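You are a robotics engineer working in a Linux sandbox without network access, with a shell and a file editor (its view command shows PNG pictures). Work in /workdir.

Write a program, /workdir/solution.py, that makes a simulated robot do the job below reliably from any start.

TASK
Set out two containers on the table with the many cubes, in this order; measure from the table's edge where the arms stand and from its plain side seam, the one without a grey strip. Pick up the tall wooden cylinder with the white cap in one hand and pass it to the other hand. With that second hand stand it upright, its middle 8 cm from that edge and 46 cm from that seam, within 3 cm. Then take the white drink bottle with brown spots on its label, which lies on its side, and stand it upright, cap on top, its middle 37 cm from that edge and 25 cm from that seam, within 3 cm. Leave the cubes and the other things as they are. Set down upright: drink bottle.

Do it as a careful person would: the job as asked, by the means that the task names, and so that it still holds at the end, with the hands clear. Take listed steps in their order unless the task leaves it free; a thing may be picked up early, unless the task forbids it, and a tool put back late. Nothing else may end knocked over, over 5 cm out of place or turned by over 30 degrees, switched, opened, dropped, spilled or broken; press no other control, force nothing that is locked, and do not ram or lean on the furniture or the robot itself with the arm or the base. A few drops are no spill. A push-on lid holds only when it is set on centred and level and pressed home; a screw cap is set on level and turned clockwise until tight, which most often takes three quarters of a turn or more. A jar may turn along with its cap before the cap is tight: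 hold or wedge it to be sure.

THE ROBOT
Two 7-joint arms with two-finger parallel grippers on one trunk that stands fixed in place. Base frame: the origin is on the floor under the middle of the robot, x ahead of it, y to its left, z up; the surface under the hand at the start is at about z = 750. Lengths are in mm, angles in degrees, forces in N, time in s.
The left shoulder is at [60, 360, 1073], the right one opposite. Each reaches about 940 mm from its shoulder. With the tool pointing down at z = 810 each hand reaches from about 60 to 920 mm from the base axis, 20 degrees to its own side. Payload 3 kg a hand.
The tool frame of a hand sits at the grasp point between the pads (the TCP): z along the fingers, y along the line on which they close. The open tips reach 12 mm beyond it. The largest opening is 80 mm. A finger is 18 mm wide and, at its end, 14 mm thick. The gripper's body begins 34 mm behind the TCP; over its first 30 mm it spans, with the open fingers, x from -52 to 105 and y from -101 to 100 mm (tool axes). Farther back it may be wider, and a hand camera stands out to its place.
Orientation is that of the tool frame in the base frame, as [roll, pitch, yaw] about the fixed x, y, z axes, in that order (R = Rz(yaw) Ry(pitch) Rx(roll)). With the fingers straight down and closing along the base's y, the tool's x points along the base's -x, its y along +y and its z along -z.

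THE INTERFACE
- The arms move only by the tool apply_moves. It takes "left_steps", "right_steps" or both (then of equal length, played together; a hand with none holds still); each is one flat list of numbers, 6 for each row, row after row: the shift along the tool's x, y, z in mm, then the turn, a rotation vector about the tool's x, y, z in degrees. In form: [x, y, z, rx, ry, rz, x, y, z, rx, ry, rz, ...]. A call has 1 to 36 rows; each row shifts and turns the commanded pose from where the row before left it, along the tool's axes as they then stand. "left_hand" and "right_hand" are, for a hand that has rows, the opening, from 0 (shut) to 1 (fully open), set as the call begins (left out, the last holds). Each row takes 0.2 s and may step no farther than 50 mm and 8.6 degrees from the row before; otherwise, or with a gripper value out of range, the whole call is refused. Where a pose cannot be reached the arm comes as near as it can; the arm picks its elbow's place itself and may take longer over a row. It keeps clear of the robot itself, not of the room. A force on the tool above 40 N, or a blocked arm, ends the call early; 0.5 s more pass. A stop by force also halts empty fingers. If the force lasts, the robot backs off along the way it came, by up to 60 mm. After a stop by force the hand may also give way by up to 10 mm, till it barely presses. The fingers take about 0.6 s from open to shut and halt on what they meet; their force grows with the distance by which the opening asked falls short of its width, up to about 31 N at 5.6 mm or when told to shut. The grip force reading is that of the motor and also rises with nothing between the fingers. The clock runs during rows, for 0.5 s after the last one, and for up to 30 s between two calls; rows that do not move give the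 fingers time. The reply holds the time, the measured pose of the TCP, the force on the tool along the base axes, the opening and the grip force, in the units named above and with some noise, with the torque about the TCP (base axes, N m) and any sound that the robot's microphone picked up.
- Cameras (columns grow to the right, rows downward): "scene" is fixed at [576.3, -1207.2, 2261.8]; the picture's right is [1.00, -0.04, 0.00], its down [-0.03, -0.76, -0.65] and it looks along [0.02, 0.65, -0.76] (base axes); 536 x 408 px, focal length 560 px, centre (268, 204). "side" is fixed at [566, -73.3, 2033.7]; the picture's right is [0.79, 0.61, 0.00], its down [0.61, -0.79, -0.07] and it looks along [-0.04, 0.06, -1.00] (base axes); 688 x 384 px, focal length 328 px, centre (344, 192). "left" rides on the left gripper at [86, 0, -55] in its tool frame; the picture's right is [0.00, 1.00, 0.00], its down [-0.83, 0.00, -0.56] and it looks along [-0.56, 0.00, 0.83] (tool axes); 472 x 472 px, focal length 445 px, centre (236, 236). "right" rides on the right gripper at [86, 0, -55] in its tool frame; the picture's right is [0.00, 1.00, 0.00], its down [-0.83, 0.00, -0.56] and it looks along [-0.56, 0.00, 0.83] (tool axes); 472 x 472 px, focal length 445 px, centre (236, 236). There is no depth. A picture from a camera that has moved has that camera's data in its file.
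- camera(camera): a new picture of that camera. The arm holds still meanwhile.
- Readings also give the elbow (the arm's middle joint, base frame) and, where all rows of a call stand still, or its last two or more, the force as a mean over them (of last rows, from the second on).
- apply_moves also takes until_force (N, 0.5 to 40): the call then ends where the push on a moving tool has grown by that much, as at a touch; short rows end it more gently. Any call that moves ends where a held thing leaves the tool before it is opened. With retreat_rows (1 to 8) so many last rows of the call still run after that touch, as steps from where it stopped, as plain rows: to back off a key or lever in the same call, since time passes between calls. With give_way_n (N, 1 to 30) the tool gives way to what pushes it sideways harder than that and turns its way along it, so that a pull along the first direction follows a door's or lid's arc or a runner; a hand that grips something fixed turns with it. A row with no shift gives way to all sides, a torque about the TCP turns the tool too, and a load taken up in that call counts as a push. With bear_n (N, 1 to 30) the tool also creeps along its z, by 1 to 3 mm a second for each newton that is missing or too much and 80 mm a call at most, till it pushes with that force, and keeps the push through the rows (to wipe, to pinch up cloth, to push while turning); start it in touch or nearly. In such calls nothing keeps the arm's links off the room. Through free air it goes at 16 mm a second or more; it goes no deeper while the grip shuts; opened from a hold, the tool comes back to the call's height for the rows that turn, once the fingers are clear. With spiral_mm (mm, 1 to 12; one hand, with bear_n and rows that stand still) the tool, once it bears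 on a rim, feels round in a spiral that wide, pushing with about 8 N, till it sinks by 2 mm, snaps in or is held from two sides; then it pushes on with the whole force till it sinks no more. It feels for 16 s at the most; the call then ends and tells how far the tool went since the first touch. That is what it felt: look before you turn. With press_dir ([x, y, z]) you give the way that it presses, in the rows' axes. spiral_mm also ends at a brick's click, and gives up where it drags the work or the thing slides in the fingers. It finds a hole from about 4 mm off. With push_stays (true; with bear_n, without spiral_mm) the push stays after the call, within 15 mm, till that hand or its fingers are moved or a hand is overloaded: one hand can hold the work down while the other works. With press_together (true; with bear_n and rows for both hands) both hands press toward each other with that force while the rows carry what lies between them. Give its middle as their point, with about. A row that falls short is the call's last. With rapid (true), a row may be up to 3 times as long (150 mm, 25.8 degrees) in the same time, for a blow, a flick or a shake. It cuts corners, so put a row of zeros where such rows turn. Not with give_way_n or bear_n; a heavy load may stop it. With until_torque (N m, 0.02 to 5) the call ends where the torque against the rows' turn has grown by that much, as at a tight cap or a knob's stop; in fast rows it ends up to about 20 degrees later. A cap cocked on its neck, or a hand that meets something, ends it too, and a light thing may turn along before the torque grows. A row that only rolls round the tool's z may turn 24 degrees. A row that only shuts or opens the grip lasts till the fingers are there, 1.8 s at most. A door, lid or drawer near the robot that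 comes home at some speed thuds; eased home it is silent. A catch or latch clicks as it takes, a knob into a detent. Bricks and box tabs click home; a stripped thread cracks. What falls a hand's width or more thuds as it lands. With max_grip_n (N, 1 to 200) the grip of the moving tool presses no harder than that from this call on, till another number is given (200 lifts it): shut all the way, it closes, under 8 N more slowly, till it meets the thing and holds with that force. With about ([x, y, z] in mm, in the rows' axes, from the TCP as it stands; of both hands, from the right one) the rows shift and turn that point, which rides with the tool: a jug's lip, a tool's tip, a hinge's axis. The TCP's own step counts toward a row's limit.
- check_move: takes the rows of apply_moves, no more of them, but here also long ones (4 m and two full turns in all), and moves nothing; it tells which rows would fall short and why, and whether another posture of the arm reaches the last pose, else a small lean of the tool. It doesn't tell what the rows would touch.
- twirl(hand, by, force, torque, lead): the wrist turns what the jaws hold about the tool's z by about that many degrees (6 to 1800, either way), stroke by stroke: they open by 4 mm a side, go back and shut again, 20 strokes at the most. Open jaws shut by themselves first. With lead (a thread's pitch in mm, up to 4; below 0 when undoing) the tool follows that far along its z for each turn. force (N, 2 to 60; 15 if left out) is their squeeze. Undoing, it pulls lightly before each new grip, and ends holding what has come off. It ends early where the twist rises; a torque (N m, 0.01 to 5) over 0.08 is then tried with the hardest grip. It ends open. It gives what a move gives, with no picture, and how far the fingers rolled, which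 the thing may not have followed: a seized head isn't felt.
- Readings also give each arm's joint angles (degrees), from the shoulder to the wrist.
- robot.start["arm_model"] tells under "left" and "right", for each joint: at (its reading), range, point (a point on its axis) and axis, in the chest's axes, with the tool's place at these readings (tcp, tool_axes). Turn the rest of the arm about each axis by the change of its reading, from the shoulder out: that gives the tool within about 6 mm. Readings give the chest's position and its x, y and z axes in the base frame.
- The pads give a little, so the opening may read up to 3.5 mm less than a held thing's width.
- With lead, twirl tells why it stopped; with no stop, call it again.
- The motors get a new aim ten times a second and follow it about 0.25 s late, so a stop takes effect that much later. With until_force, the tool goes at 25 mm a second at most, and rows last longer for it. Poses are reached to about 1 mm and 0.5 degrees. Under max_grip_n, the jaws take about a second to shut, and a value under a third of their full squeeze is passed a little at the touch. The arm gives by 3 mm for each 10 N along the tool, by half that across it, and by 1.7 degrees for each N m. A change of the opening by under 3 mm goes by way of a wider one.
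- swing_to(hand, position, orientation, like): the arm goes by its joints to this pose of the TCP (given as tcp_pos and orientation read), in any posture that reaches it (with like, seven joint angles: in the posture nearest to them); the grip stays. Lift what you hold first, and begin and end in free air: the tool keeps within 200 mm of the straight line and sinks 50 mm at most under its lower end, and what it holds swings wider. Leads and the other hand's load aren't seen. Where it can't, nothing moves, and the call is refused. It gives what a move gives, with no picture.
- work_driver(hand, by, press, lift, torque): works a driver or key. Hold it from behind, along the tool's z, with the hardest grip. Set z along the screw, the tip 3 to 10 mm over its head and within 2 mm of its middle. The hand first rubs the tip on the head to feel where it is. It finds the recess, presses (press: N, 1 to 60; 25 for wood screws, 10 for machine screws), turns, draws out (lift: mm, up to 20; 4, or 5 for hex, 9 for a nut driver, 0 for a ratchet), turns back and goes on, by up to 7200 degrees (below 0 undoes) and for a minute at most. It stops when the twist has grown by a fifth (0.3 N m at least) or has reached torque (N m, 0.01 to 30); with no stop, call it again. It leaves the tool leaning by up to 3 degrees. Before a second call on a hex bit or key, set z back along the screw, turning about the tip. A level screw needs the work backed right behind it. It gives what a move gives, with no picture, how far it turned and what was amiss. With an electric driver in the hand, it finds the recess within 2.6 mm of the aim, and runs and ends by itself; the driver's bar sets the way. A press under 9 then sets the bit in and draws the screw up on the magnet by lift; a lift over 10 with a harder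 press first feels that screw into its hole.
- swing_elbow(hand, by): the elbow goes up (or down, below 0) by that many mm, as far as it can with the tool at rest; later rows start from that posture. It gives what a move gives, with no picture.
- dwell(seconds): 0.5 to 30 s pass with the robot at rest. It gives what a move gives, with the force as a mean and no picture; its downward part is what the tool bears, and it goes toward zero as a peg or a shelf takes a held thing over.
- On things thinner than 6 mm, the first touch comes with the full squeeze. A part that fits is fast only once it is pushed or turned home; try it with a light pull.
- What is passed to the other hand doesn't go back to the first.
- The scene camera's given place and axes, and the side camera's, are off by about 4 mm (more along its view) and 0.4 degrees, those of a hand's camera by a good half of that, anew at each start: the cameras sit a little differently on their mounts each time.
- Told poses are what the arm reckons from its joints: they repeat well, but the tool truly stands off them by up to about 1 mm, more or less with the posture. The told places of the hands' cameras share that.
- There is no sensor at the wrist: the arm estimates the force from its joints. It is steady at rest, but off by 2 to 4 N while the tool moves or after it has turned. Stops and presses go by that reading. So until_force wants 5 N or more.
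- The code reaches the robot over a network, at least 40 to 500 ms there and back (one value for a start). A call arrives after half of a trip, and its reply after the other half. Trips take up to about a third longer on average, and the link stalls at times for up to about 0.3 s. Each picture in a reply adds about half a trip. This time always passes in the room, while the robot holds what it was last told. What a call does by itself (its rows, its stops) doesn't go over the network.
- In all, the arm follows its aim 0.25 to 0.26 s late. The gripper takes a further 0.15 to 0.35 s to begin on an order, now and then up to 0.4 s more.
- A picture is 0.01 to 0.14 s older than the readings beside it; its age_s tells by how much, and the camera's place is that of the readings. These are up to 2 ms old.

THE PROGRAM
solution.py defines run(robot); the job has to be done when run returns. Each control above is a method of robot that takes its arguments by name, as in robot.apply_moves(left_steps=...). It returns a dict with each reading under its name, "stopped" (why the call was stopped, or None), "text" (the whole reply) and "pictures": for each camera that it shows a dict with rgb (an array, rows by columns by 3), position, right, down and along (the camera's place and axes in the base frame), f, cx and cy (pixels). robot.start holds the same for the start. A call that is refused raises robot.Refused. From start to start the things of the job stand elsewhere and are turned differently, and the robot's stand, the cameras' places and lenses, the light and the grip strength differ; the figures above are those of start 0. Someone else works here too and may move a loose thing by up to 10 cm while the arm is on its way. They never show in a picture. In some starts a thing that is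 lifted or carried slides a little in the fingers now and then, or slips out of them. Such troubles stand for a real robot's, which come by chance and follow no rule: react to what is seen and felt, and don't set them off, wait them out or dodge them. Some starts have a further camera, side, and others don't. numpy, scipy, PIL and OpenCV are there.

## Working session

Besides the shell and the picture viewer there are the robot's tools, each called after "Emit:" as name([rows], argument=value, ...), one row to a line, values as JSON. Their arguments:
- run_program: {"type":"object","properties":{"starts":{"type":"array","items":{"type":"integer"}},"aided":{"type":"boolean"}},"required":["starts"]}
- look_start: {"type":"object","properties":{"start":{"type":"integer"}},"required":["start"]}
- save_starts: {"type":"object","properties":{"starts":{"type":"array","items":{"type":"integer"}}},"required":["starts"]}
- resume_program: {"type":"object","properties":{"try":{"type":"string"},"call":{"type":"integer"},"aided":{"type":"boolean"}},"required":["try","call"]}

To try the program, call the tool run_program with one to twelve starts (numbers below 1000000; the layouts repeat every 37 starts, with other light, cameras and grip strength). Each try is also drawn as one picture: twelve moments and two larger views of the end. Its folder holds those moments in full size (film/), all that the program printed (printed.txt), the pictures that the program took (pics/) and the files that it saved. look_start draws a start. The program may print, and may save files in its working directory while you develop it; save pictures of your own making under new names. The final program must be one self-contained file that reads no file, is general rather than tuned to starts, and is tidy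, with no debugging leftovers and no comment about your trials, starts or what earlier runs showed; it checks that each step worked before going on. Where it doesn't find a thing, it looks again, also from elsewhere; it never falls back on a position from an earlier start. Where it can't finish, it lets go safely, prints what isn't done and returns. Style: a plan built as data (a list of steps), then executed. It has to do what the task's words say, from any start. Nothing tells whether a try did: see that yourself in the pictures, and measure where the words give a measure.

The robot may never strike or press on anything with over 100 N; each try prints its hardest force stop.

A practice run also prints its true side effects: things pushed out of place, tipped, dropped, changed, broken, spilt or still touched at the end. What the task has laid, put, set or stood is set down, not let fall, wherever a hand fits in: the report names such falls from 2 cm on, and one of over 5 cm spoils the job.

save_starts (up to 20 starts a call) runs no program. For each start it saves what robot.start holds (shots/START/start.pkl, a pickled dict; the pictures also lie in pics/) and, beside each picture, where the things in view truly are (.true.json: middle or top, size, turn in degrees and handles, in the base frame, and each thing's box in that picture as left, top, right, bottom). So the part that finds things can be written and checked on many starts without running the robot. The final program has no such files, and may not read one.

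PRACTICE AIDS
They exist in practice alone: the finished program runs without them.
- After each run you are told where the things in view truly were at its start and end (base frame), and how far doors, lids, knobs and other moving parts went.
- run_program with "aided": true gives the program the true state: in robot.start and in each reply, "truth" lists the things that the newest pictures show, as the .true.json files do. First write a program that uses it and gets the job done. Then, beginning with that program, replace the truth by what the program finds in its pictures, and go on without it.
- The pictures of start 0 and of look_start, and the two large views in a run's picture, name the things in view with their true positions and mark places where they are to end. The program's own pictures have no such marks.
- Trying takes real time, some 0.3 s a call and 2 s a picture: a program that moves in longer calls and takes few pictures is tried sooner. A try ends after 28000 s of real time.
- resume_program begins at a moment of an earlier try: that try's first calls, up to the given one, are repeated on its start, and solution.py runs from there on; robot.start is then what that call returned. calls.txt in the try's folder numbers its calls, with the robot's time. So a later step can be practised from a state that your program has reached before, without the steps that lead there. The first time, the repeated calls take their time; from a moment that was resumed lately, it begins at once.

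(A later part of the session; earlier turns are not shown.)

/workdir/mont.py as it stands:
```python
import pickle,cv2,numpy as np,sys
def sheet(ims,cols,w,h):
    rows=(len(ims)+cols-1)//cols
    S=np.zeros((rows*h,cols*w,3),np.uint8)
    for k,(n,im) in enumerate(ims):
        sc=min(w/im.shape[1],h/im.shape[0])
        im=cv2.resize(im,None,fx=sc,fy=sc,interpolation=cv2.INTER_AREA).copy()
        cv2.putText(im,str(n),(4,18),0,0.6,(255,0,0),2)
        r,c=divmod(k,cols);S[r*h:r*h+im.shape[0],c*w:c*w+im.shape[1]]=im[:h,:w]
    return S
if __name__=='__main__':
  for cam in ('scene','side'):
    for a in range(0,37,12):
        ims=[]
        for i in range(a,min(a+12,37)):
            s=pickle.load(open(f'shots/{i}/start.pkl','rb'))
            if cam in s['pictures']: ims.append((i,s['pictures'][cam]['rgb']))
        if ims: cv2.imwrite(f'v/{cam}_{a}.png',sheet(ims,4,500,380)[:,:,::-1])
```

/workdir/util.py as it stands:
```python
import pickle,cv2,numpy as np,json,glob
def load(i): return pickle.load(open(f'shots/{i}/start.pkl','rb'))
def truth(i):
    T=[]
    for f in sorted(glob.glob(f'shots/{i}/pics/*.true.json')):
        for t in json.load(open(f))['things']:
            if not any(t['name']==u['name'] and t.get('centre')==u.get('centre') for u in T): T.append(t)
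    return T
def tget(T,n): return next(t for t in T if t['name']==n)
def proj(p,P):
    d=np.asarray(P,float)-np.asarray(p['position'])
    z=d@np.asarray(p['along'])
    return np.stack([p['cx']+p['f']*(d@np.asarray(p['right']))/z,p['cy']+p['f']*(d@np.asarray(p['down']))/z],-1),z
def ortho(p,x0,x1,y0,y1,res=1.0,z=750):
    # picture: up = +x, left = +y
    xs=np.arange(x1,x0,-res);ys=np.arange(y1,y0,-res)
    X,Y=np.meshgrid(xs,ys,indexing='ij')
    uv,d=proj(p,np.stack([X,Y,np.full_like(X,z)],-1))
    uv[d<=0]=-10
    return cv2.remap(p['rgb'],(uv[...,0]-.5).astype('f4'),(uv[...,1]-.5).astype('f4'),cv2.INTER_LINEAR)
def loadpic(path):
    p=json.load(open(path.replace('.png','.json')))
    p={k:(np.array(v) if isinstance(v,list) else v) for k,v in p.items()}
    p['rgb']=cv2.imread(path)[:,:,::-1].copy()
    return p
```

View /workdir/v/o.png

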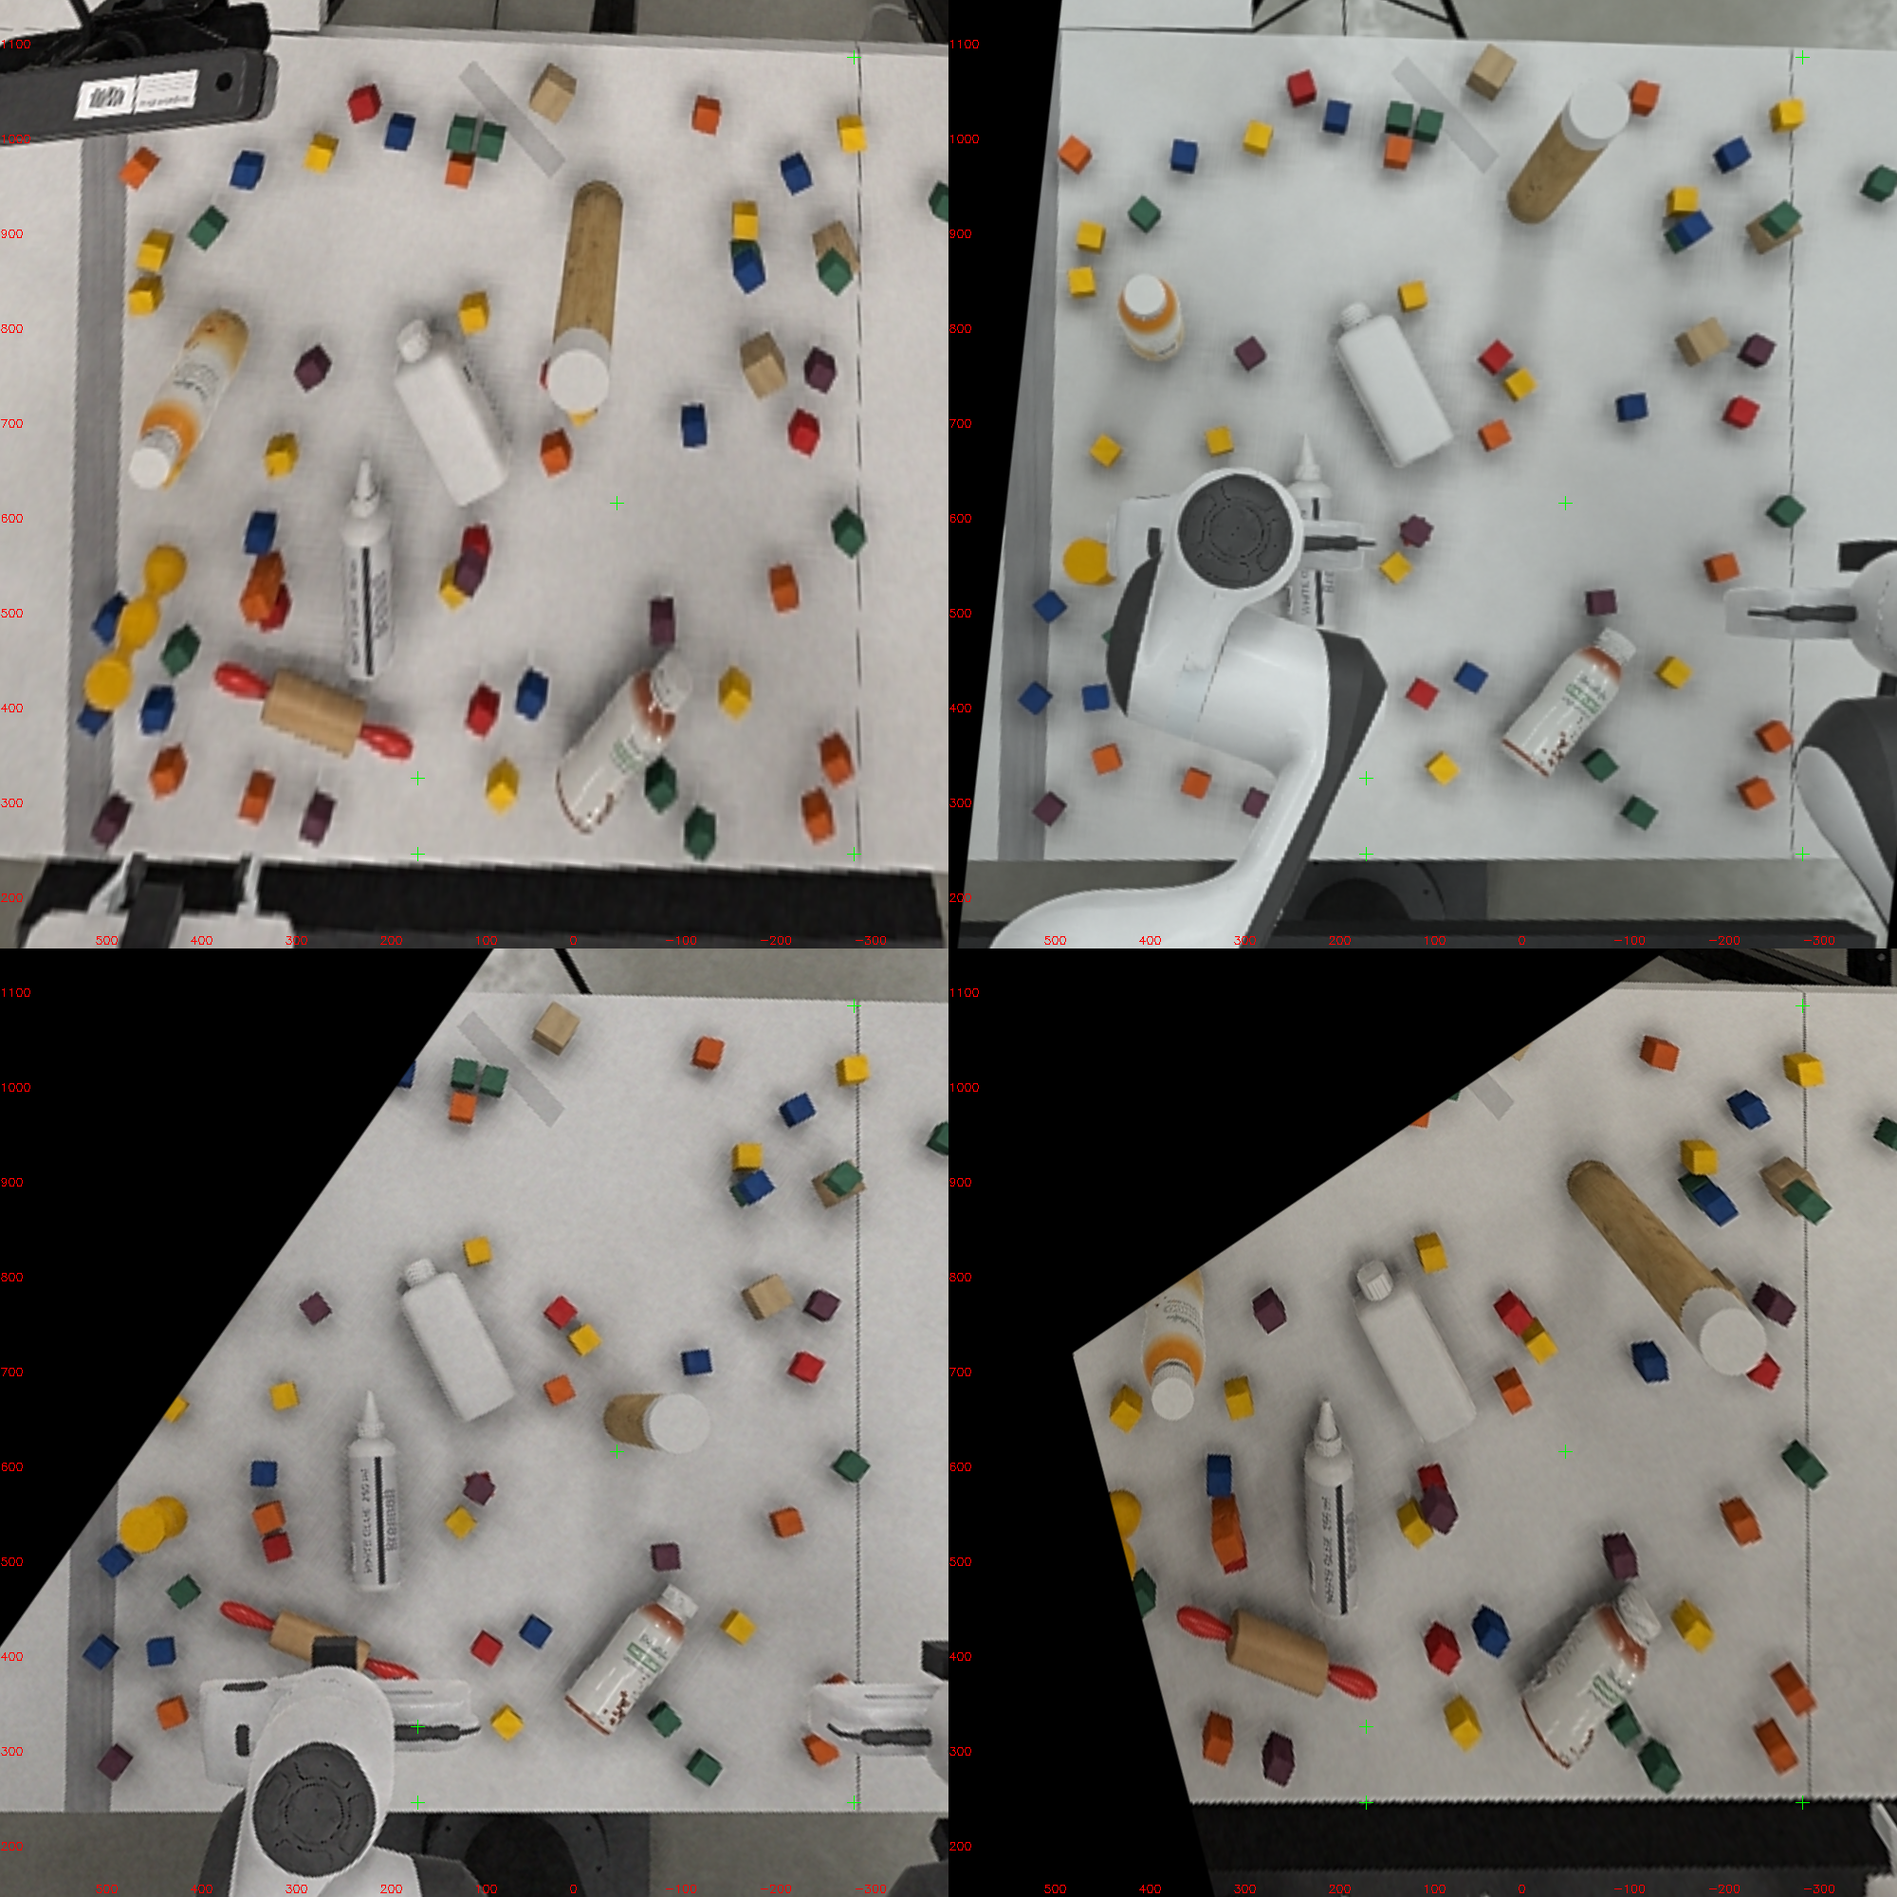

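```bash
cd /workdir; python3 -c "
from util import *
A=[]
for i in range(37):
    T=truth(i);t=tget(T,'middle table')['top'];ox,oy=t[0]-680,t[1]-100
    for u in T:
        if 'centre' in u and 'cylinder' not in u['name']:
            k=(u['name'],u['centre'][0]-ox,u['centre'][1]-oy,u['centre'][2],u.get('yaw'),u.get('tilt'),tuple(u['size']))
            A.append(k)
from collections import Counter
for k,n in sorted(Counter(A).items(),key=str): print(k,n)
print([(tget(truth(i),'wooden cylinder')['centre'][0]-tget(truth(i),'middle table')['top'][0]+680,tget(truth(i),'wooden cylinder')['centre'][1]-tget(truth(i),'middle table')['top'][1]+100) for i in range(37)])
import pprint
pprint.pprint(load(1)['arm_model'],width=200,compact=True)
"
```

```text
Traceback (most recent call last):
  File "<string>", line 8, in <module>
    k=(u['name'],u['centre'][0]-ox,u['centre'][1]-oy,u['centre'][2],u.get('yaw'),u.get('tilt'),tuple(u['size']))
                                                                                                     ~^^^^^^^^
KeyError: 'size'
```

Emit:
save_starts(starts=[37,38,39,1000,1001,1002,5003,77777])

```text
shots/37: start.pkl, pics/000_scene.true.json, pics/000_right.true.json, pics/000_left.true.json, pics/000_side.true.json
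shots/38: start.pkl, pics/000_scene.true.json, pics/000_right.true.json, pics/000_left.true.json, pics/000_side.true.json
shots/39: start.pkl, pics/000_scene.true.json, pics/000_right.true.json, pics/000_left.true.json, pics/000_side.true.json
shots/1000: start.pkl, pics/000_scene.true.json, pics/000_right.true.json, pics/000_left.true.json, pics/000_side.true.json
shots/1001: start.pkl, pics/000_scene.true.json, pics/000_right.true.json, pics/000_left.true.json, pics/000_side.true.json
shots/1002: start.pkl, pics/000_scene.true.json, pics/000_right.true.json, pics/000_left.true.json, pics/000_side.true.json
shots/5003: start.pkl, pics/000_scene.true.json, pics/000_right.true.json, pics/000_left.true.json, pics/000_side.true.json
shots/77777: start.pkl, pics/000_scene.true.json, pics/000_right.true.json, pics/000_left.true.json, pics/000_side.true.json
```

```bash
cd /workdir; python3 -c "
from util import *
A=[]
S=list(range(40))+[1000,1001,1002,5003,77777]
for i in S:
    T=truth(i);t=tget(T,'middle table')['top'];ox,oy=t[0]-680,t[1]-100
    for u in T:
        if 'centre' in u and 'cylinder' not in u['name']:
            k=(u['name'],u['centre'][0]-ox,u['centre'][1]-oy,u['centre'][2],u.get('yaw'),u.get('tilt'),tuple(u.get('size',[])))
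            A.append(k)
from collections import Counter
for k,n in sorted(Counter(A).items(),key=str): print(k,n)
print([(i,tget(truth(i),'wooden cylinder')['centre'][0]-tget(truth(i),'middle table')['top'][0]+680,tget(truth(i),'wooden cylinder')['centre'][1]-tget(truth(i),'middle table')['top'][1]+100) for i in S])
for i in S[37:]: print(i,tget(truth(i),'middle table'),load(i)['pictures']['scene']['position'],load(i)['left_tcp_pos'])
"
```

```text
('bottle cap', 473.0, -106.0, 778.0, -129.0, 90, (37.0, 37.0, 16.0)) 24
('bottle cap', 800.0, 371.0, 907.0, 65.0, 0, (37.0, 37.0, 16.0)) 26
('cleaner bottle', 744.0, 128.0, 773.0, -63.0, 90, (66.0, 46.0, 166.0)) 2
('cube', 297.0, -134.0, 762.0, 145.0, 0, (25.0, 25.0, 25.0)) 2
('cube', 307.0, 265.0, 762.0, 64.0, 0, (25.0, 25.0, 25.0)) 2
('cube', 317.0, -256.0, 762.0, 117.0, 0, (25.0, 25.0, 25.0)) 8
('cube', 329.0, 329.0, 762.0, 68.0, 0, (25.0, 25.0, 25.0)) 1
('cube', 347.0, -93.0, 762.0, 130.0, 0, (25.0, 25.0, 25.0)) 5
('cube', 376.0, -275.0, 762.0, 123.0, 0, (25.0, 25.0, 25.0)) 14
('cube', 422.0, 93.0, 762.0, 147.0, 0, (25.0, 25.0, 25.0)) 6
('cube', 439.0, 42.0, 762.0, 148.0, 0, (25.0, 25.0, 25.0)) 2
('cube', 444.0, -170.0, 762.0, 141.0, 0, (25.0, 25.0, 25.0)) 21
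('cube', 480.0, 409.0, 762.0, 127.0, 0, (25.0, 25.0, 25.0)) 2
('cube', 517.0, -94.0, 762.0, 96.0, 0, (25.0, 25.0, 25.0)) 15
('cube', 527.0, 312.0, 762.0, 105.0, 0, (25.0, 25.0, 25.0)) 36
('cube', 553.0, -220.0, 762.0, 108.0, 0, (25.0, 25.0, 25.0)) 31
('cube', 553.0, 120.0, 762.0, 132.0, 0, (25.0, 25.0, 25.0)) 5
('cube', 553.0, 121.0, 762.0, 132.0, 0, (25.0, 25.0, 25.0)) 14
('cube', 560.0, 318.0, 787.0, 113.0, 0, (25.0, 25.0, 25.0)) 13
('cube', 560.0, 319.0, 787.0, 113.0, 0, (25.0, 25.0, 25.0)) 31
('cube', 561.0, 318.0, 762.0, 104.0, 0, (25.0, 25.0, 25.0)) 12
('cube', 561.0, 319.0, 762.0, 104.0, 0, (25.0, 25.0, 25.0)) 26
('cube', 590.0, 103.0, 787.0, 148.0, 0, (25.0, 25.0, 25.0)) 29
('cube', 591.0, 101.0, 762.0, 103.0, 0, (25.0, 25.0, 25.0)) 12
('cube', 604.0, 326.0, 762.0, 87.0, 0, (25.0, 25.0, 25.0)) 26
('cube', 612.0, -287.0, 762.0, 139.0, 0, (25.0, 25.0, 25.0)) 27
('cube', 675.0, 422.0, 762.0, 142.0, 0, (25.0, 25.0, 25.0)) 2
('cube', 685.0, 304.0, 762.0, 104.0, 0, (25.0, 25.0, 25.0)) 4
('cube', 685.0, 304.0, 762.0, 105.0, 0, (25.0, 25.0, 25.0)) 12
('cube', 715.0, -240.0, 762.0, 154.0, 0, (25.0, 25.0, 25.0)) 6
('cube', 715.0, -241.0, 762.0, 154.0, 0, (25.0, 25.0, 25.0)) 1
('cube', 720.0, -126.0, 762.0, 97.0, 0, (25.0, 25.0, 25.0)) 2
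('cube', 776.0, 272.0, 762.0, 125.0, 0, (25.0, 25.0, 25.0)) 2
('glue bottle', 570.0, 211.0, 774.0, -88.0, 90, (49.0, 49.0, 170.0)) 44
('hazelnut drink bottle', 414.0, -57.0, 779.0, -129.0, 90, (59.0, 59.0, 162.0)) 45
('mango drink bottle', 800.0, 371.0, 831.0, 65.0, 0, (59.0, 59.0, 162.0)) 4
('nozzle cap', 667.0, 214.0, 773.0, -88.0, 90, (27.0, 27.0, 48.0)) 29
('rolling pin handle', 426.0, 267.0, 770.0, None, None, ()) 4
('rolling pin handle', 427.0, 267.0, 770.0, None, None, ()) 19
('toy rolling pin', 426.0, 267.0, 770.0, -21.0, 90, (41.0, 41.0, 100.0)) 3
('toy rolling pin', 427.0, 267.0, 770.0, -21.0, 90, (41.0, 41.0, 100.0)) 17
('yellow spindle', 557.0, 430.0, 811.0, 90.0, 0, (46.0, 46.0, 123.0)) 27
[(0, 657.0, -54.0), (1, 958.0, -53.0), (2, 901.0, -43.0), (3, 661.0, -57.0), (4, 609.0, -120.0), (5, 941.0, -25.0), (6, 864.0, -84.0), (7, 890.0, -52.0), (8, 660.0, -57.0), (9, 633.0, -175.0), (10, 900.0, -72.0), (11, 638.0, -164.0), (12, 811.0, -54.0), (13, 848.0, -42.0), (14, 973.0, -64.0), (15, 867.0, -108.0), (16, 957.0, -61.0), (17, 887.0, -25.0), (18, 804.0, -117.0), (19, 909.0, -94.0), (20, 817.0, -61.0), (21, 603.0, 3.0), (22, 872.0, -49.0), (23, 636.0, -128.0), (24, 871.0, -97.0), (25, 681.0, -61.0), (26, 888.0, -8.0), (27, 944.0, -35.0), (28, 915.0, -32.0), (29, 843.0, -20.0), (30, 662.0, -109.0), (31, 816.0, -77.0), (32, 927.0, -78.0), (33, 623.0, -33.0), (34, 836.0, -52.0), (35, 934.0, -2.0), (36, 942.0, -12.0), (37, 657.0, -54.0), (38, 958.0, -53.0), (39, 901.0, -43.0), (1000, 958.0, -53.0), (1001, 901.0, -43.0), (1002, 661.0, -57.0), (5003, 660.0, -57.0), (77777, 661.0, -57.0)]
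37 {'name': 'middle table', 'top': [680.0, 100.0, 750.0], 'size': [780.0, 820.0], 'yaw': 90.0} [ 106.3  893.4 1551.3] [521.5, 184.0, 1083.8]
38 {'name': 'middle table', 'top': [680.0, -100.0, 750.0], 'size': [780.0, 820.0], 'yaw': 90.0} [  -55.9 -1172.   1682. ] [483.2, 43.4, 1004.5]
39 {'name': 'middle table', 'top': [680.0, 150.0, 750.0], 'size': [780.0, 820.0], 'yaw': 90.0} [1253.3 -381.6 1647.9] [621.6, 277.8, 1090.2]
1000 {'name': 'middle table', 'top': [680.0, -100.0, 750.0], 'size': [780.0, 820.0], 'yaw': 90.0} [ 147.4 -952.7 1486. ] [582.3, 25.3, 1057.9]
1001 {'name': 'middle table', 'top': [680.0, 150.0, 750.0], 'size': [780.0, 820.0], 'yaw': 90.0} [1366.1  291.  1714.7] [556.4, 298.7, 1058.7]
1002 {'name': 'middle table', 'top': [730.0, 100.0, 750.0], 'size': [780.0, 820.0], 'yaw': 90.0} [1384.3  412.9 1695.7] [614.9, 306.6, 1104.1]
5003 {'name': 'middle table', 'top': [680.0, 50.0, 750.0], 'size': [780.0, 820.0], 'yaw': 90.0} [1178.7 1035.8 1837.8] [552.3, 137.9, 1073.8]
77777 {'name': 'middle table', 'top': [730.0, 100.0, 750.0], 'size': [780.0, 820.0], 'yaw': 90.0} [1348.1  732.8 1508.9] [462.1, 246.9, 1009.3]
```

```bash
cd /workdir; mkdir -p src; cat > src/kin.py <<'E'
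import numpy as np
from scipy.spatial.transform import Rotation

UP = np.array([0.0, 0.0, 1.0])


def unit(v):
    v = np.asarray(v, float)
    return v / np.linalg.norm(v, axis=-1, keepdims=True)


def heading(deg):
    return np.array([np.cos(np.radians(deg)), np.sin(np.radians(deg)), 0.0])


def turn(axis, deg):
    return Rotation.from_rotvec(unit(axis) * np.radians(deg)).as_matrix()


def frame(z, x):
    """Tool axes with the fingers along z and the camera side as near to x as may be."""
    z = unit(z)
    x = unit(np.asarray(x, float) - z * np.dot(x, z))
    return np.column_stack([x, np.cross(z, x), z])


class Arm:
    """Kinematics of one arm, and its shape as spheres."""

    def __init__(self, start, hand):
        m = start["arm_model"][hand]
        axes, origin = np.array(start["chest axes"]).T, np.array(start["chest position"])
        self.at = np.array(m["at"])
        self.low, self.high = np.array(m["range"]).T
        self.point = np.array(m["point"]) @ axes.T + origin
        self.axis = unit(np.array(m["axis"]) @ axes.T)
        self.tcp = axes @ np.array(m["tcp"]) + origin
        self.tool = Rotation.from_matrix(axes @ np.array(m["tool_axes"]).T).as_matrix()
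        self.skew = np.array([np.cross(np.eye(3), a) for a in self.axis])
        self._build_spheres()

    def _build_spheres(self):
        p, a = self.point, self.axis
        upper = unit(p[2] - p[1])
        fore = a[4] * np.sign(a[4] @ (p[4] - p[3]))
        out = self.tool[:, 2]
        flange = p[6] - 107 * out
        balls = [(0, p[0] - h * UP, 75) for h in (120, 200, 280)]
        balls += [(1, p[1] + s * a[1], 62) for s in (-70, 0, 70)]
        balls += [(2, p[1] + s * upper, 64) for s in (100, 170, 240)]
        balls += [(3, p[3] + s * a[3], 60) for s in (-60, 0, 60)]
        balls += [(4, p[4] - s * fore, 62) for s in (320, 260, 205)]
        balls += [(5, p[4] - s * fore + t * a[5] * self.cheek(), r)
                  for s, t, r in ((160, 60, 48), (110, 80, 40), (60, 85, 42), (0, 80, 52))]
        balls += [(6, p[4] + s * a[5] * self.cheek(), 54) for s in (0, 35)]
        balls += [(6, flange + s * out, 52) for s in (-45, -5, 30)]
        balls += [(7, flange + 78 * out, 52)]
        self.link = np.array([b[0] for b in balls])
        self.centre = np.array([b[1] for b in balls])
        self.radius = np.array([b[2] for b in balls], float)

    def cheek(self):
        return 1.0

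    def chain(self, q):
        """Rotations and shifts of links 0 to 7 for a batch of postures."""
        t = np.radians(np.atleast_2d(q) - self.at)
        rot, shift = [np.broadcast_to(np.eye(3), (len(t), 3, 3))], [np.zeros((len(t), 3))]
        for j, k in enumerate(self.skew):
            step = (np.eye(3) + np.sin(t[:, j, None, None]) * k
                    + (1 - np.cos(t[:, j, None, None])) * (k @ k))
            rot.append(rot[-1] @ step)
            shift.append(shift[-1] + (rot[-2] - rot[-1]) @ self.point[j])
        return np.stack(rot, 1), np.stack(shift, 1)

    def pose(self, q):
        rot, shift = self.chain(q)
        return rot[:, 7] @ self.tcp + shift[:, 7], rot[:, 7] @ self.tool

    def spheres(self, q):
        rot, shift = self.chain(q)
        return np.einsum("nkij,kj->nki", rot[:, self.link], self.centre) + shift[:, self.link]

    def solve(self, pos, axes, seeds, rounds=40, margin=4.0):
        """Postures near the seeds that reach the poses, and which of them do."""
        q = np.clip(np.array(seeds, float, ndmin=2), self.low + margin, self.high - margin)
        scale = 250.0
        for i in range(rounds + 1):
            rot, shift = self.chain(q)
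            tcp = rot[:, 7] @ self.tcp + shift[:, 7]
            twist = Rotation.from_matrix(axes @ (rot[:, 7] @ self.tool).transpose(0, 2, 1)).as_rotvec()
            err = np.hstack([(pos - tcp) / scale, twist])
            size = np.linalg.norm(err, axis=1)
            if i == rounds or size.max() < 1e-3:
                return q, size < 3e-3
            axis = np.einsum("nkij,kj->nki", rot[:, :7], self.axis)
            point = np.einsum("nkij,kj->nki", rot[:, :7], self.point) + shift[:, :7]
            jac = np.concatenate([np.cross(axis, tcp[:, None] - point) / scale, axis], 2)
            damp = (1e-4 + 0.05 * size ** 2)[:, None, None] * np.eye(6)
            for _ in range(2):
                step = (jac @ np.linalg.solve(jac.transpose(0, 2, 1) @ jac + damp, err[..., None]))[..., 0]
                stuck = ((q <= self.low + margin) & (step < 0)) | ((q >= self.high - margin) & (step > 0))
                jac = jac * ~stuck[..., None]
            step *= np.minimum(1, 0.5 / (np.abs(step).max(1, keepdims=True) + 1e-9))
            q = np.clip(q + np.degrees(step), self.low + margin, self.high - margin)
E
cat > t1.py <<'E'
import sys;sys.path.insert(0,'src')
from kin import *
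from util import *
ims=[]
for i,c in [(1,'scene'),(5,'scene'),(8,'side'),(7,'side')]:
    s=load(i);p=s['pictures'][c];im=cv2.resize(p['rgb'],None,fx=1.5,fy=1.5)
    for h in('left','right'):
        A=Arm(s,h);C=A.spheres(s[h+'_joint angles'])[0]
        uv,z=proj(p,C)
        for u,d,r,l in zip(uv,z,A.radius,A.link): cv2.circle(im,tuple((u*1.5).astype(int)),int(1.5*p['f']*r/d),(255,0,0) if l==5 else (0,160,255),1)
    ims.append((i,im))
from mont import sheet
cv2.imwrite('v/o.png',sheet(ims,2,900,600)[:,:,::-1])
A=Arm(load(0),'right');s=load(14);print(A.pose(s['right_joint angles']),s['right_tcp_pos'])
E
python3 t1.py
```

```text
(array([[ 343.43322438, -436.07960777, 1071.61669775]]), array([[[-9.99999976e-01,  1.68792890e-04,  1.37590229e-04],
        [ 1.68859533e-04,  9.99999868e-01,  4.84489763e-04],
        [-1.37508433e-04,  4.84512985e-04, -9.99999873e-01]]])) [343.5, -436.1, 1071.5]
```

View /workdir/v/o.png

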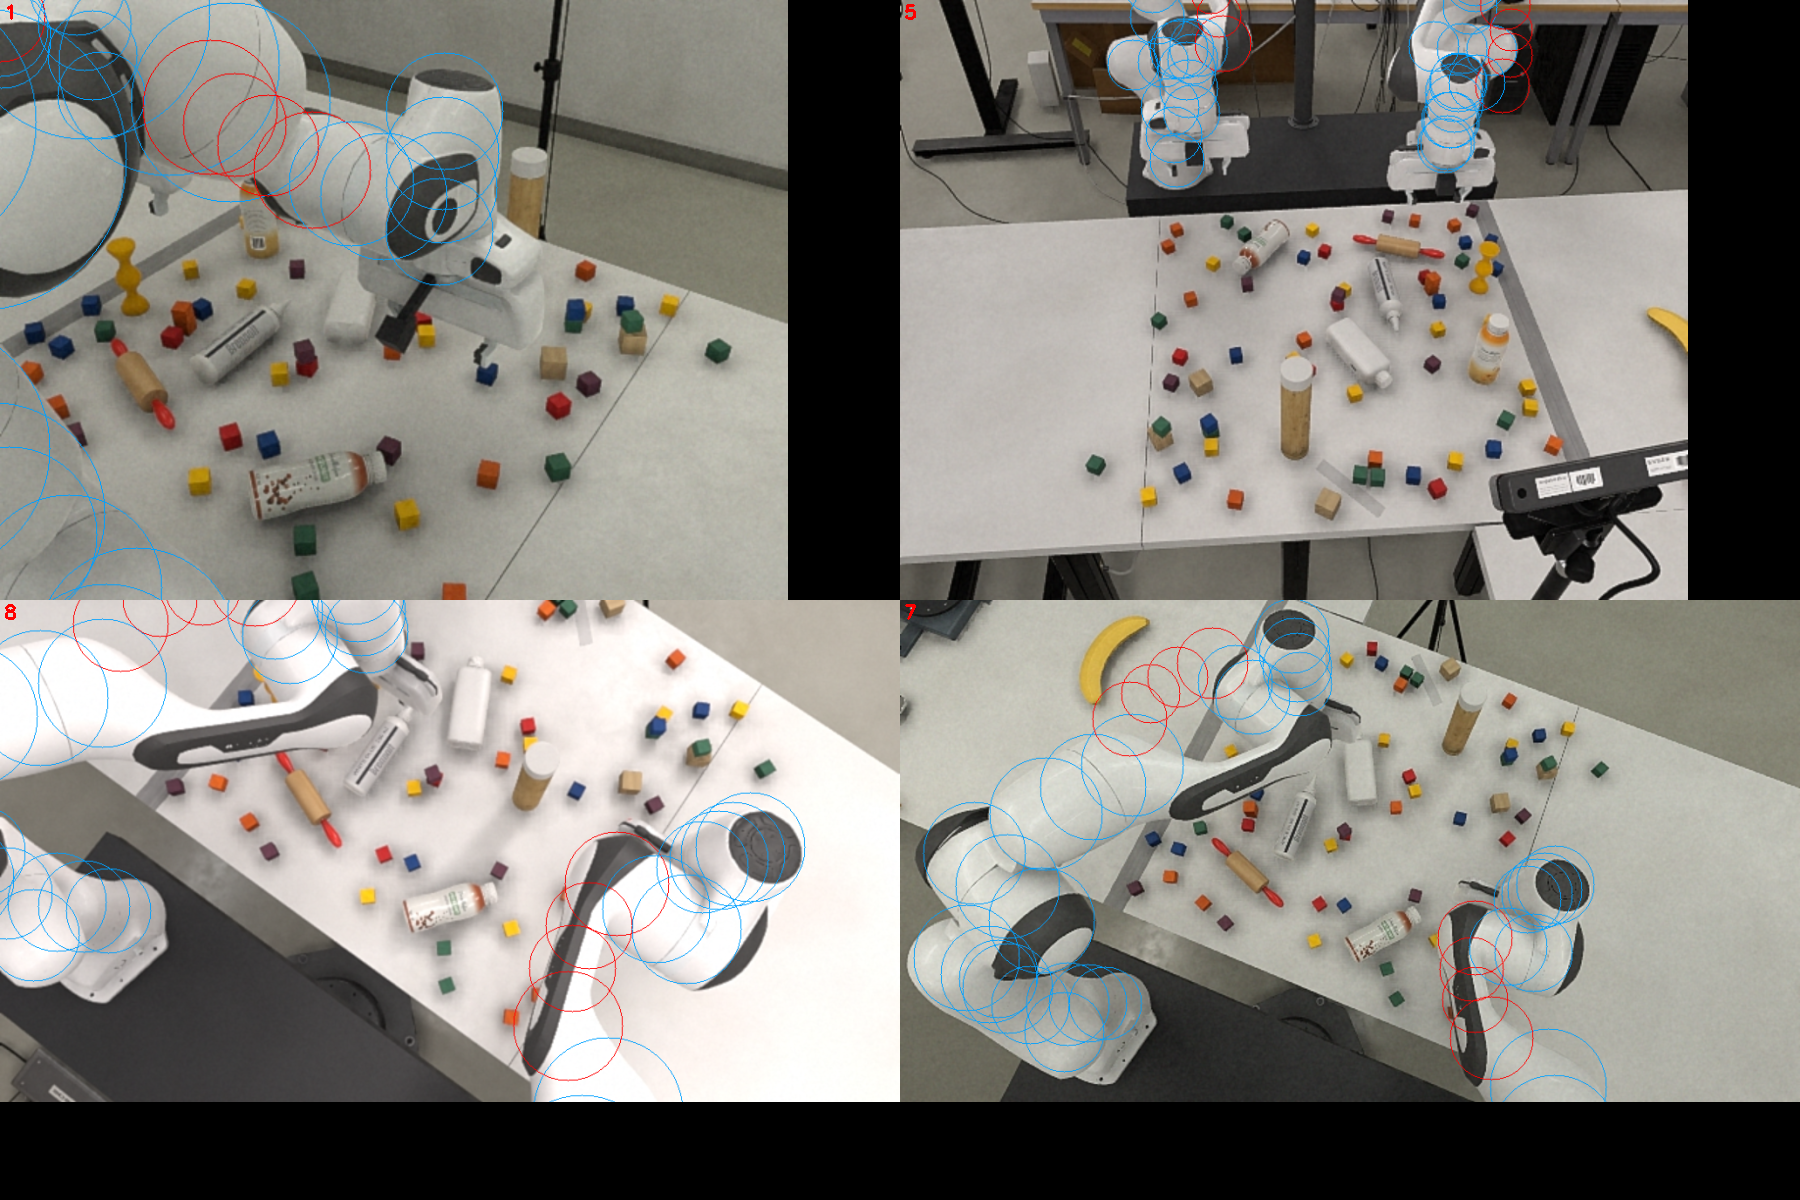

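```bash
cd /workdir; python3 - <<'E'
s=open('src/kin.py').read()
s=s.replace("self._build_spheres()","self._build_spheres(-1.0 if hand == \"left\" else 1.0)").replace("def _build_spheres(self):","def _build_spheres(self, side):")
s=s.replace("a[5] * self.cheek()","cheek").replace("        out = self.tool[:, 2]\n","        out, cheek = self.tool[:, 2], side * a[5]\n")
s=s.replace("""    def cheek(self):
        return 1.0

""","")
s=s.replace("        balls += [(7, flange + 78","        balls += [(6, flange - 40 * cheek, 50)]\n        balls += [(7, flange + 78")
open('src/kin.py','w').write(s)
E
cat > src/exp_base.py <<'E'

def pose_of(r, h):
    return np.array(r[h + "_tcp_pos"]), Rotation.from_euler("xyz", r[h + "_orientation"], degrees=True).as_matrix()

class X:
    def __init__(s, robot):
        s.robot = robot; s.r = robot.start; s.arms = {h: Arm(robot.start, h) for h in ("left", "right")}
    def rows(s, h, pos, R, mm=40, deg=8):
        p0, R0 = pose_of(s.r, h)
        R = R0 if R is None else R
        rv = Rotation.from_matrix(R0.T @ R).as_rotvec()
        n = int(max(1, np.ceil(np.linalg.norm(pos - p0) / mm), np.ceil(np.degrees(np.linalg.norm(rv)) / deg)))
        out = []
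        for i in range(n):
            Ri = R0 @ Rotation.from_rotvec(rv * i / n).as_matrix()
            out.append(list(Ri.T @ (pos - p0) / n) + list(np.degrees(rv) / n))
        return out
    def go(s, h, pos, R=None, mm=40, deg=8, **kw):
        rows = s.rows(h, np.array(pos, float), R, mm, deg)
        for i in range(0, len(rows), 36):
            s.r = s.robot.apply_moves(**{h + "_steps": [float(v) for r in rows[i:i + 36] for v in r]}, **kw)
        s.say(h, "go")
    def say(s, h, w):
        r = s.r
        print(w, h, r["clock"], r[h + "_tcp_pos"], r[h + "_orientation"], "q", r[h + "_joint angles"], "F", r[h + "_ft_force"], r[h + "_wrist_torque"], "w", r[h + "_grip_width"], r[h + "_grip_force"], r["stopped"], list(r.get("pictures", {})))
    def swing(s, h, pos, R, like=None):
        kw = {} if like is None else {"like": [float(v) for v in like]}
        s.r = s.robot.swing_to(hand=h, position=[float(v) for v in pos], orientation=[float(v) for v in Rotation.from_matrix(R).as_euler("xyz", degrees=True)], **kw)
        s.say(h, "swing")
    def grip(s, h, v, n=1, **kw):
        s.r = s.robot.apply_moves(**{h + "_steps": [0.0] * 6 * n, h + "_hand": v}, **kw)
        s.say(h, "grip")
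    def cam(s, c):
        return s.robot.camera(camera=c)

CAM = np.array([86.0, 0, -55]); ALONG = unit([-0.56, 0, 0.83])
def cam_pose(eye, target, up):
    a = unit(np.array(target, float) - eye)
    u = unit(np.array(up, float) - a * np.dot(up, a))
    W = np.column_stack([u, np.cross(a, u), a])
    uu = unit([0.83, 0, 0.56])
    T = np.column_stack([uu, np.cross(ALONG, uu), ALONG])
    R = W @ T.T
    return np.array(eye, float) - R @ CAM, R
E
cat > src/e1.py <<'E'

def run(robot):
    x = X(robot)
    for h in ("left", "right"):
        p, R = pose_of(x.r, h)
        x.go(h, [p[0], p[1], 1200])
    print(x.r["text"]); print(x.r.keys())
    x.go("right", *cam_pose([400, -250, 1300], [400, -250, 750], [-1, 0, 0]))
    x.cam("right")
    x.go("left", *cam_pose([400, 250, 1300], [400, 250, 750], [-1, 0, 0]))
    x.cam("left")
    x.go("right", *cam_pose([414, -57, 1050], [414, -57, 750], [-1, 0, 0]))
    x.cam("right")
    x.go("right", [450, -200, 1200], frame([0, 0, -1], [-1, 0, 0]))
    x.go("left", *cam_pose([430, 200, 1250], [430, -200, 1250], [0, 0, 1]))
    x.cam("left")
    x.go("right", [450, -200, 1200], frame([0, 0, -1], [0, -1, 0]))
    x.cam("left")
    x.go("right", [450, -200, 1250], frame([0, 1, 0], [0, 0, -1]))
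    x.cam("left")
    x.cam("right")
    x.grip("right", 0)
    print(x.r["text"])
    x.cam("right")
E
cat src/kin.py src/exp_base.py src/e1.py > solution.py
```

```text
(no output)
```

Emit:
run_program(starts=[0], aided=true)

```text
start 0: the program ran to its end; ended at 24 s after 18 calls; force stops 0; side effects: none; picture: runs/005_start0/film.png
truly, at the start (base frame, mm): wooden cylinder middle [657.0, -54.0, 868.0], turned -150.0 degrees; middle table top [680.0, 100.0, 750.0], turned 90.0 degrees; hazelnut drink bottle middle [414.0, -57.0, 779.0], turned -129.0 degrees; white cylinder cap middle [657.0, -54.0, 977.0], turned -150.0 degrees; bottle cap middle [473.0, -106.0, 778.0], turned -129.0 degrees; cube middle [553.0, -220.0, 762.0], turned 108.0 degrees; cube middle [560.0, 318.0, 787.0], turned 113.0 degrees; cube middle [517.0, -94.0, 762.0], turned 96.0 degrees; cube middle [444.0, -170.0, 762.0], turned 141.0 degrees; bottle cap middle [800.0, 371.0, 907.0], turned 65.0 degrees; glue bottle middle [570.0, 211.0, 774.0], turned -88.0 degrees; cube middle [612.0, -287.0, 762.0], turned 139.0 degrees; nozzle cap middle [667.0, 214.0, 773.0], turned -88.0 degrees; cube middle [590.0, 103.0, 787.0], turned 148.0 degrees; cube middle [561.0, 318.0, 762.0], turned 104.0 degrees; yellow spindle middle [557.0, 430.0, 811.0], turned 90.0 degrees
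truly, at the end (base frame, mm): wooden cylinder middle [657.0, -54.0, 868.0], turned -150.0 degrees; middle table top [680.0, 100.0, 750.0], turned 90.0 degrees; hazelnut drink bottle middle [414.0, -57.0, 779.0], turned -129.0 degrees; white cylinder cap middle [657.0, -54.0, 977.0], turned -150.0 degrees; cube middle [422.0, 93.0, 762.0], turned 147.0 degrees
truly, parts that move: rolling pin handle turns from 0 (shut) to 360 (open) degrees: 0 at the start, 0 to 0 on the way, 0 at the end
t_wrist_torque', 'left_grip_width', 'left_grip_force', 'left_joint angles', 'left_elbow', 'right_tcp_pos', 'right_orientation', 'right_ft_force', 'right_wrist_torque', 'right_grip_width', 'right_grip_force', 'right_joint angles', 'right_elbow', "right joints allow a turn about the tool's z of", 'chest position', 'chest axes', 'truth', 'pictures'])
go right 4.3 [440.4, -249.5, 1207.4] [-179.8, -33.7, 179.8] q [11.8, -7.3, 0.2, 105.0, 7.3, 115.2, 13.3] F [0.6, 0.5, -0.6] [-0.04, 0.14, 0.12] w 80.0 0.1 None []
go left 6.2 [441.1, 249.2, 1206.7] [179.9, -33.9, -179.8] q [5.3, -7.1, 6.3, 104.8, 7.8, 115.4, 12.7] F [1.8, 1.0, 0.2] [-0.1, 0.15, -0.24] w 80.0 0.0 None []
go right 8.8 [454.2, -56.8, 956.5] [180.0, -34.3, -179.9] q [21.5, 16.8, 10.3, 112.8, 14.6, 80.8, 25.8] F [1.0, -0.8, -1.9] [0.06, 0.26, -0.02] w 80.0 0.1 None []
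go right 11.2 [448.6, -200.7, 1199.1] [-179.9, 0.1, 180.0] q [15.8, -25.5, 5.3, 125.7, 2.2, 79.7, 20.2] F [0.3, 0.0, -0.6] [0.0, 0.16, 0.02] w 80.0 0.0 None []
go left 14.9 [428.8, 106.4, 1209.8] [-0.4, -55.7, 90.3] q [5.5, -12.4, 2.6, 154.3, 118.5, 112.3, 41.1] F [3.0, 3.5, 1.1] [0.46, 0.1, -0.56] w 80.0 0.0 None []
go right 18.3 [450.0, -200.2, 1200.8] [-179.8, 0.2, -90.0] q [32.3, -25.5, -8.2, 125.3, -3.5, 79.8, -64.5] F [-1.2, -0.7, 0.0] [-0.05, -0.46, -0.12] w 80.0 0.1 None []
go right 21.6 [450.5, -199.6, 1250.4] [-57.4, 90.0, 32.6] q [54.2, -44.5, -48.2, 144.9, 66.0, 63.9, -110.5] F [-0.4, -2.2, 2.7] [-0.43, -0.54, -0.06] w 80.0 0.0 None []
grip right 23.8 [450.4, -199.8, 1250.1] [-30.4, 90.0, 59.4] q [54.2, -44.4, -48.1, 144.9, 65.9, 63.9, -110.4] F [-1.6, -2.6, 2.2] [-0.34, -0.53, -0.16] w 0.0 24.2 None []
clock: 23.8
left_tcp_pos: [428.8, 106.1, 1210.0]
left_orientation: [-0.5, -55.8, 90.3]
left_ft_force: [2.5, 1.7, 2.5]
left_mean force: [2.54, 1.74, 1.99]
left_wrist_torque: [0.22, 0.13, -0.5]
left_grip_width: 80.0
left_grip_force: 0.1
left_joint angles: [5.5, -12.4, 2.6, 154.2, 118.3, 112.3, 41.1]
left_elbow: [72.0, 355.0, 1399.0]
right_tcp_pos: [450.4, -199.8, 1250.1]
right_orientation: [-30.4, 90.0, 59.4]
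right_ft_force: [-1.6, -2.6, 2.2]
right_mean force: [-1.65, -2.62, 2.03]
right_wrist_torque: [-0.34, -0.53, -0.16]
right_grip_width: 0.0
right_grip_force: 24.2
right_joint angles: [54.2, -44.4, -48.1, 144.9, 65.9, 63.9, -110.4]
right_elbow: [3.1, -543.0, 1337.1]
right joints allow a turn about the tool's z of: [230.0, -150.0]
chest position: [0.2, 0.0, 1073.1]
chest axes: [[1.0, 0.0, 0.0], [0.0, 1.0, 0.0], [0.0, 0.0, 1.0]]
```

```bash
cd /workdir; ls runs/005_start0 runs/005_start0/pics; cat runs/005_start0/calls.txt | cut -c1-200; cat > sh.py <<'E'
import sys,cv2,glob
from mont import sheet
out,cols,w=sys.argv[1],int(sys.argv[2]),int(sys.argv[3])
fs=sys.argv[4:]
ims=[('/'.join(f.split('/')[-3::2]).replace('.png',''),cv2.imread(f)) for f in fs]
h=max(int(w*im.shape[0]/im.shape[1]) for _,im in ims)
cv2.imwrite(out,sheet(ims,cols,w,h))
E
python3 sh.py v/o.png 4 472 $(ls runs/005_start0/pics/*.png | grep -v 000_)
```

```text
runs/005_start0:
calls.txt
film
film.png
pics
printed.txt
solution.py

runs/005_start0/pics:
000_left.json
000_left.png
000_right.json
000_right.png
000_scene.json
000_scene.png
000_side.json
000_side.png
004_right.json
004_right.png
007_left.json
007_left.png
009_right.json
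009_right.png
013_left.json
013_left.png
016_left.json
016_left.png
018_left.json
018_left.png
019_right.json
019_right.png
022_right.json
022_right.png
1 1.2 s apply_moves
2 2.7 s apply_moves
3 4.3 s apply_moves
4 4.5 s camera
5 6.2 s apply_moves
6 6.3 s camera
7 8.8 s apply_moves
8 8.9 s camera
9 11.2 s apply_moves
10 14.9 s apply_moves
11 15.0 s camera
12 18.3 s apply_moves
13 18.4 s camera
14 21.6 s apply_moves
15 21.7 s camera
16 21.9 s camera
17 23.8 s apply_moves
18 23.9 s camera
```

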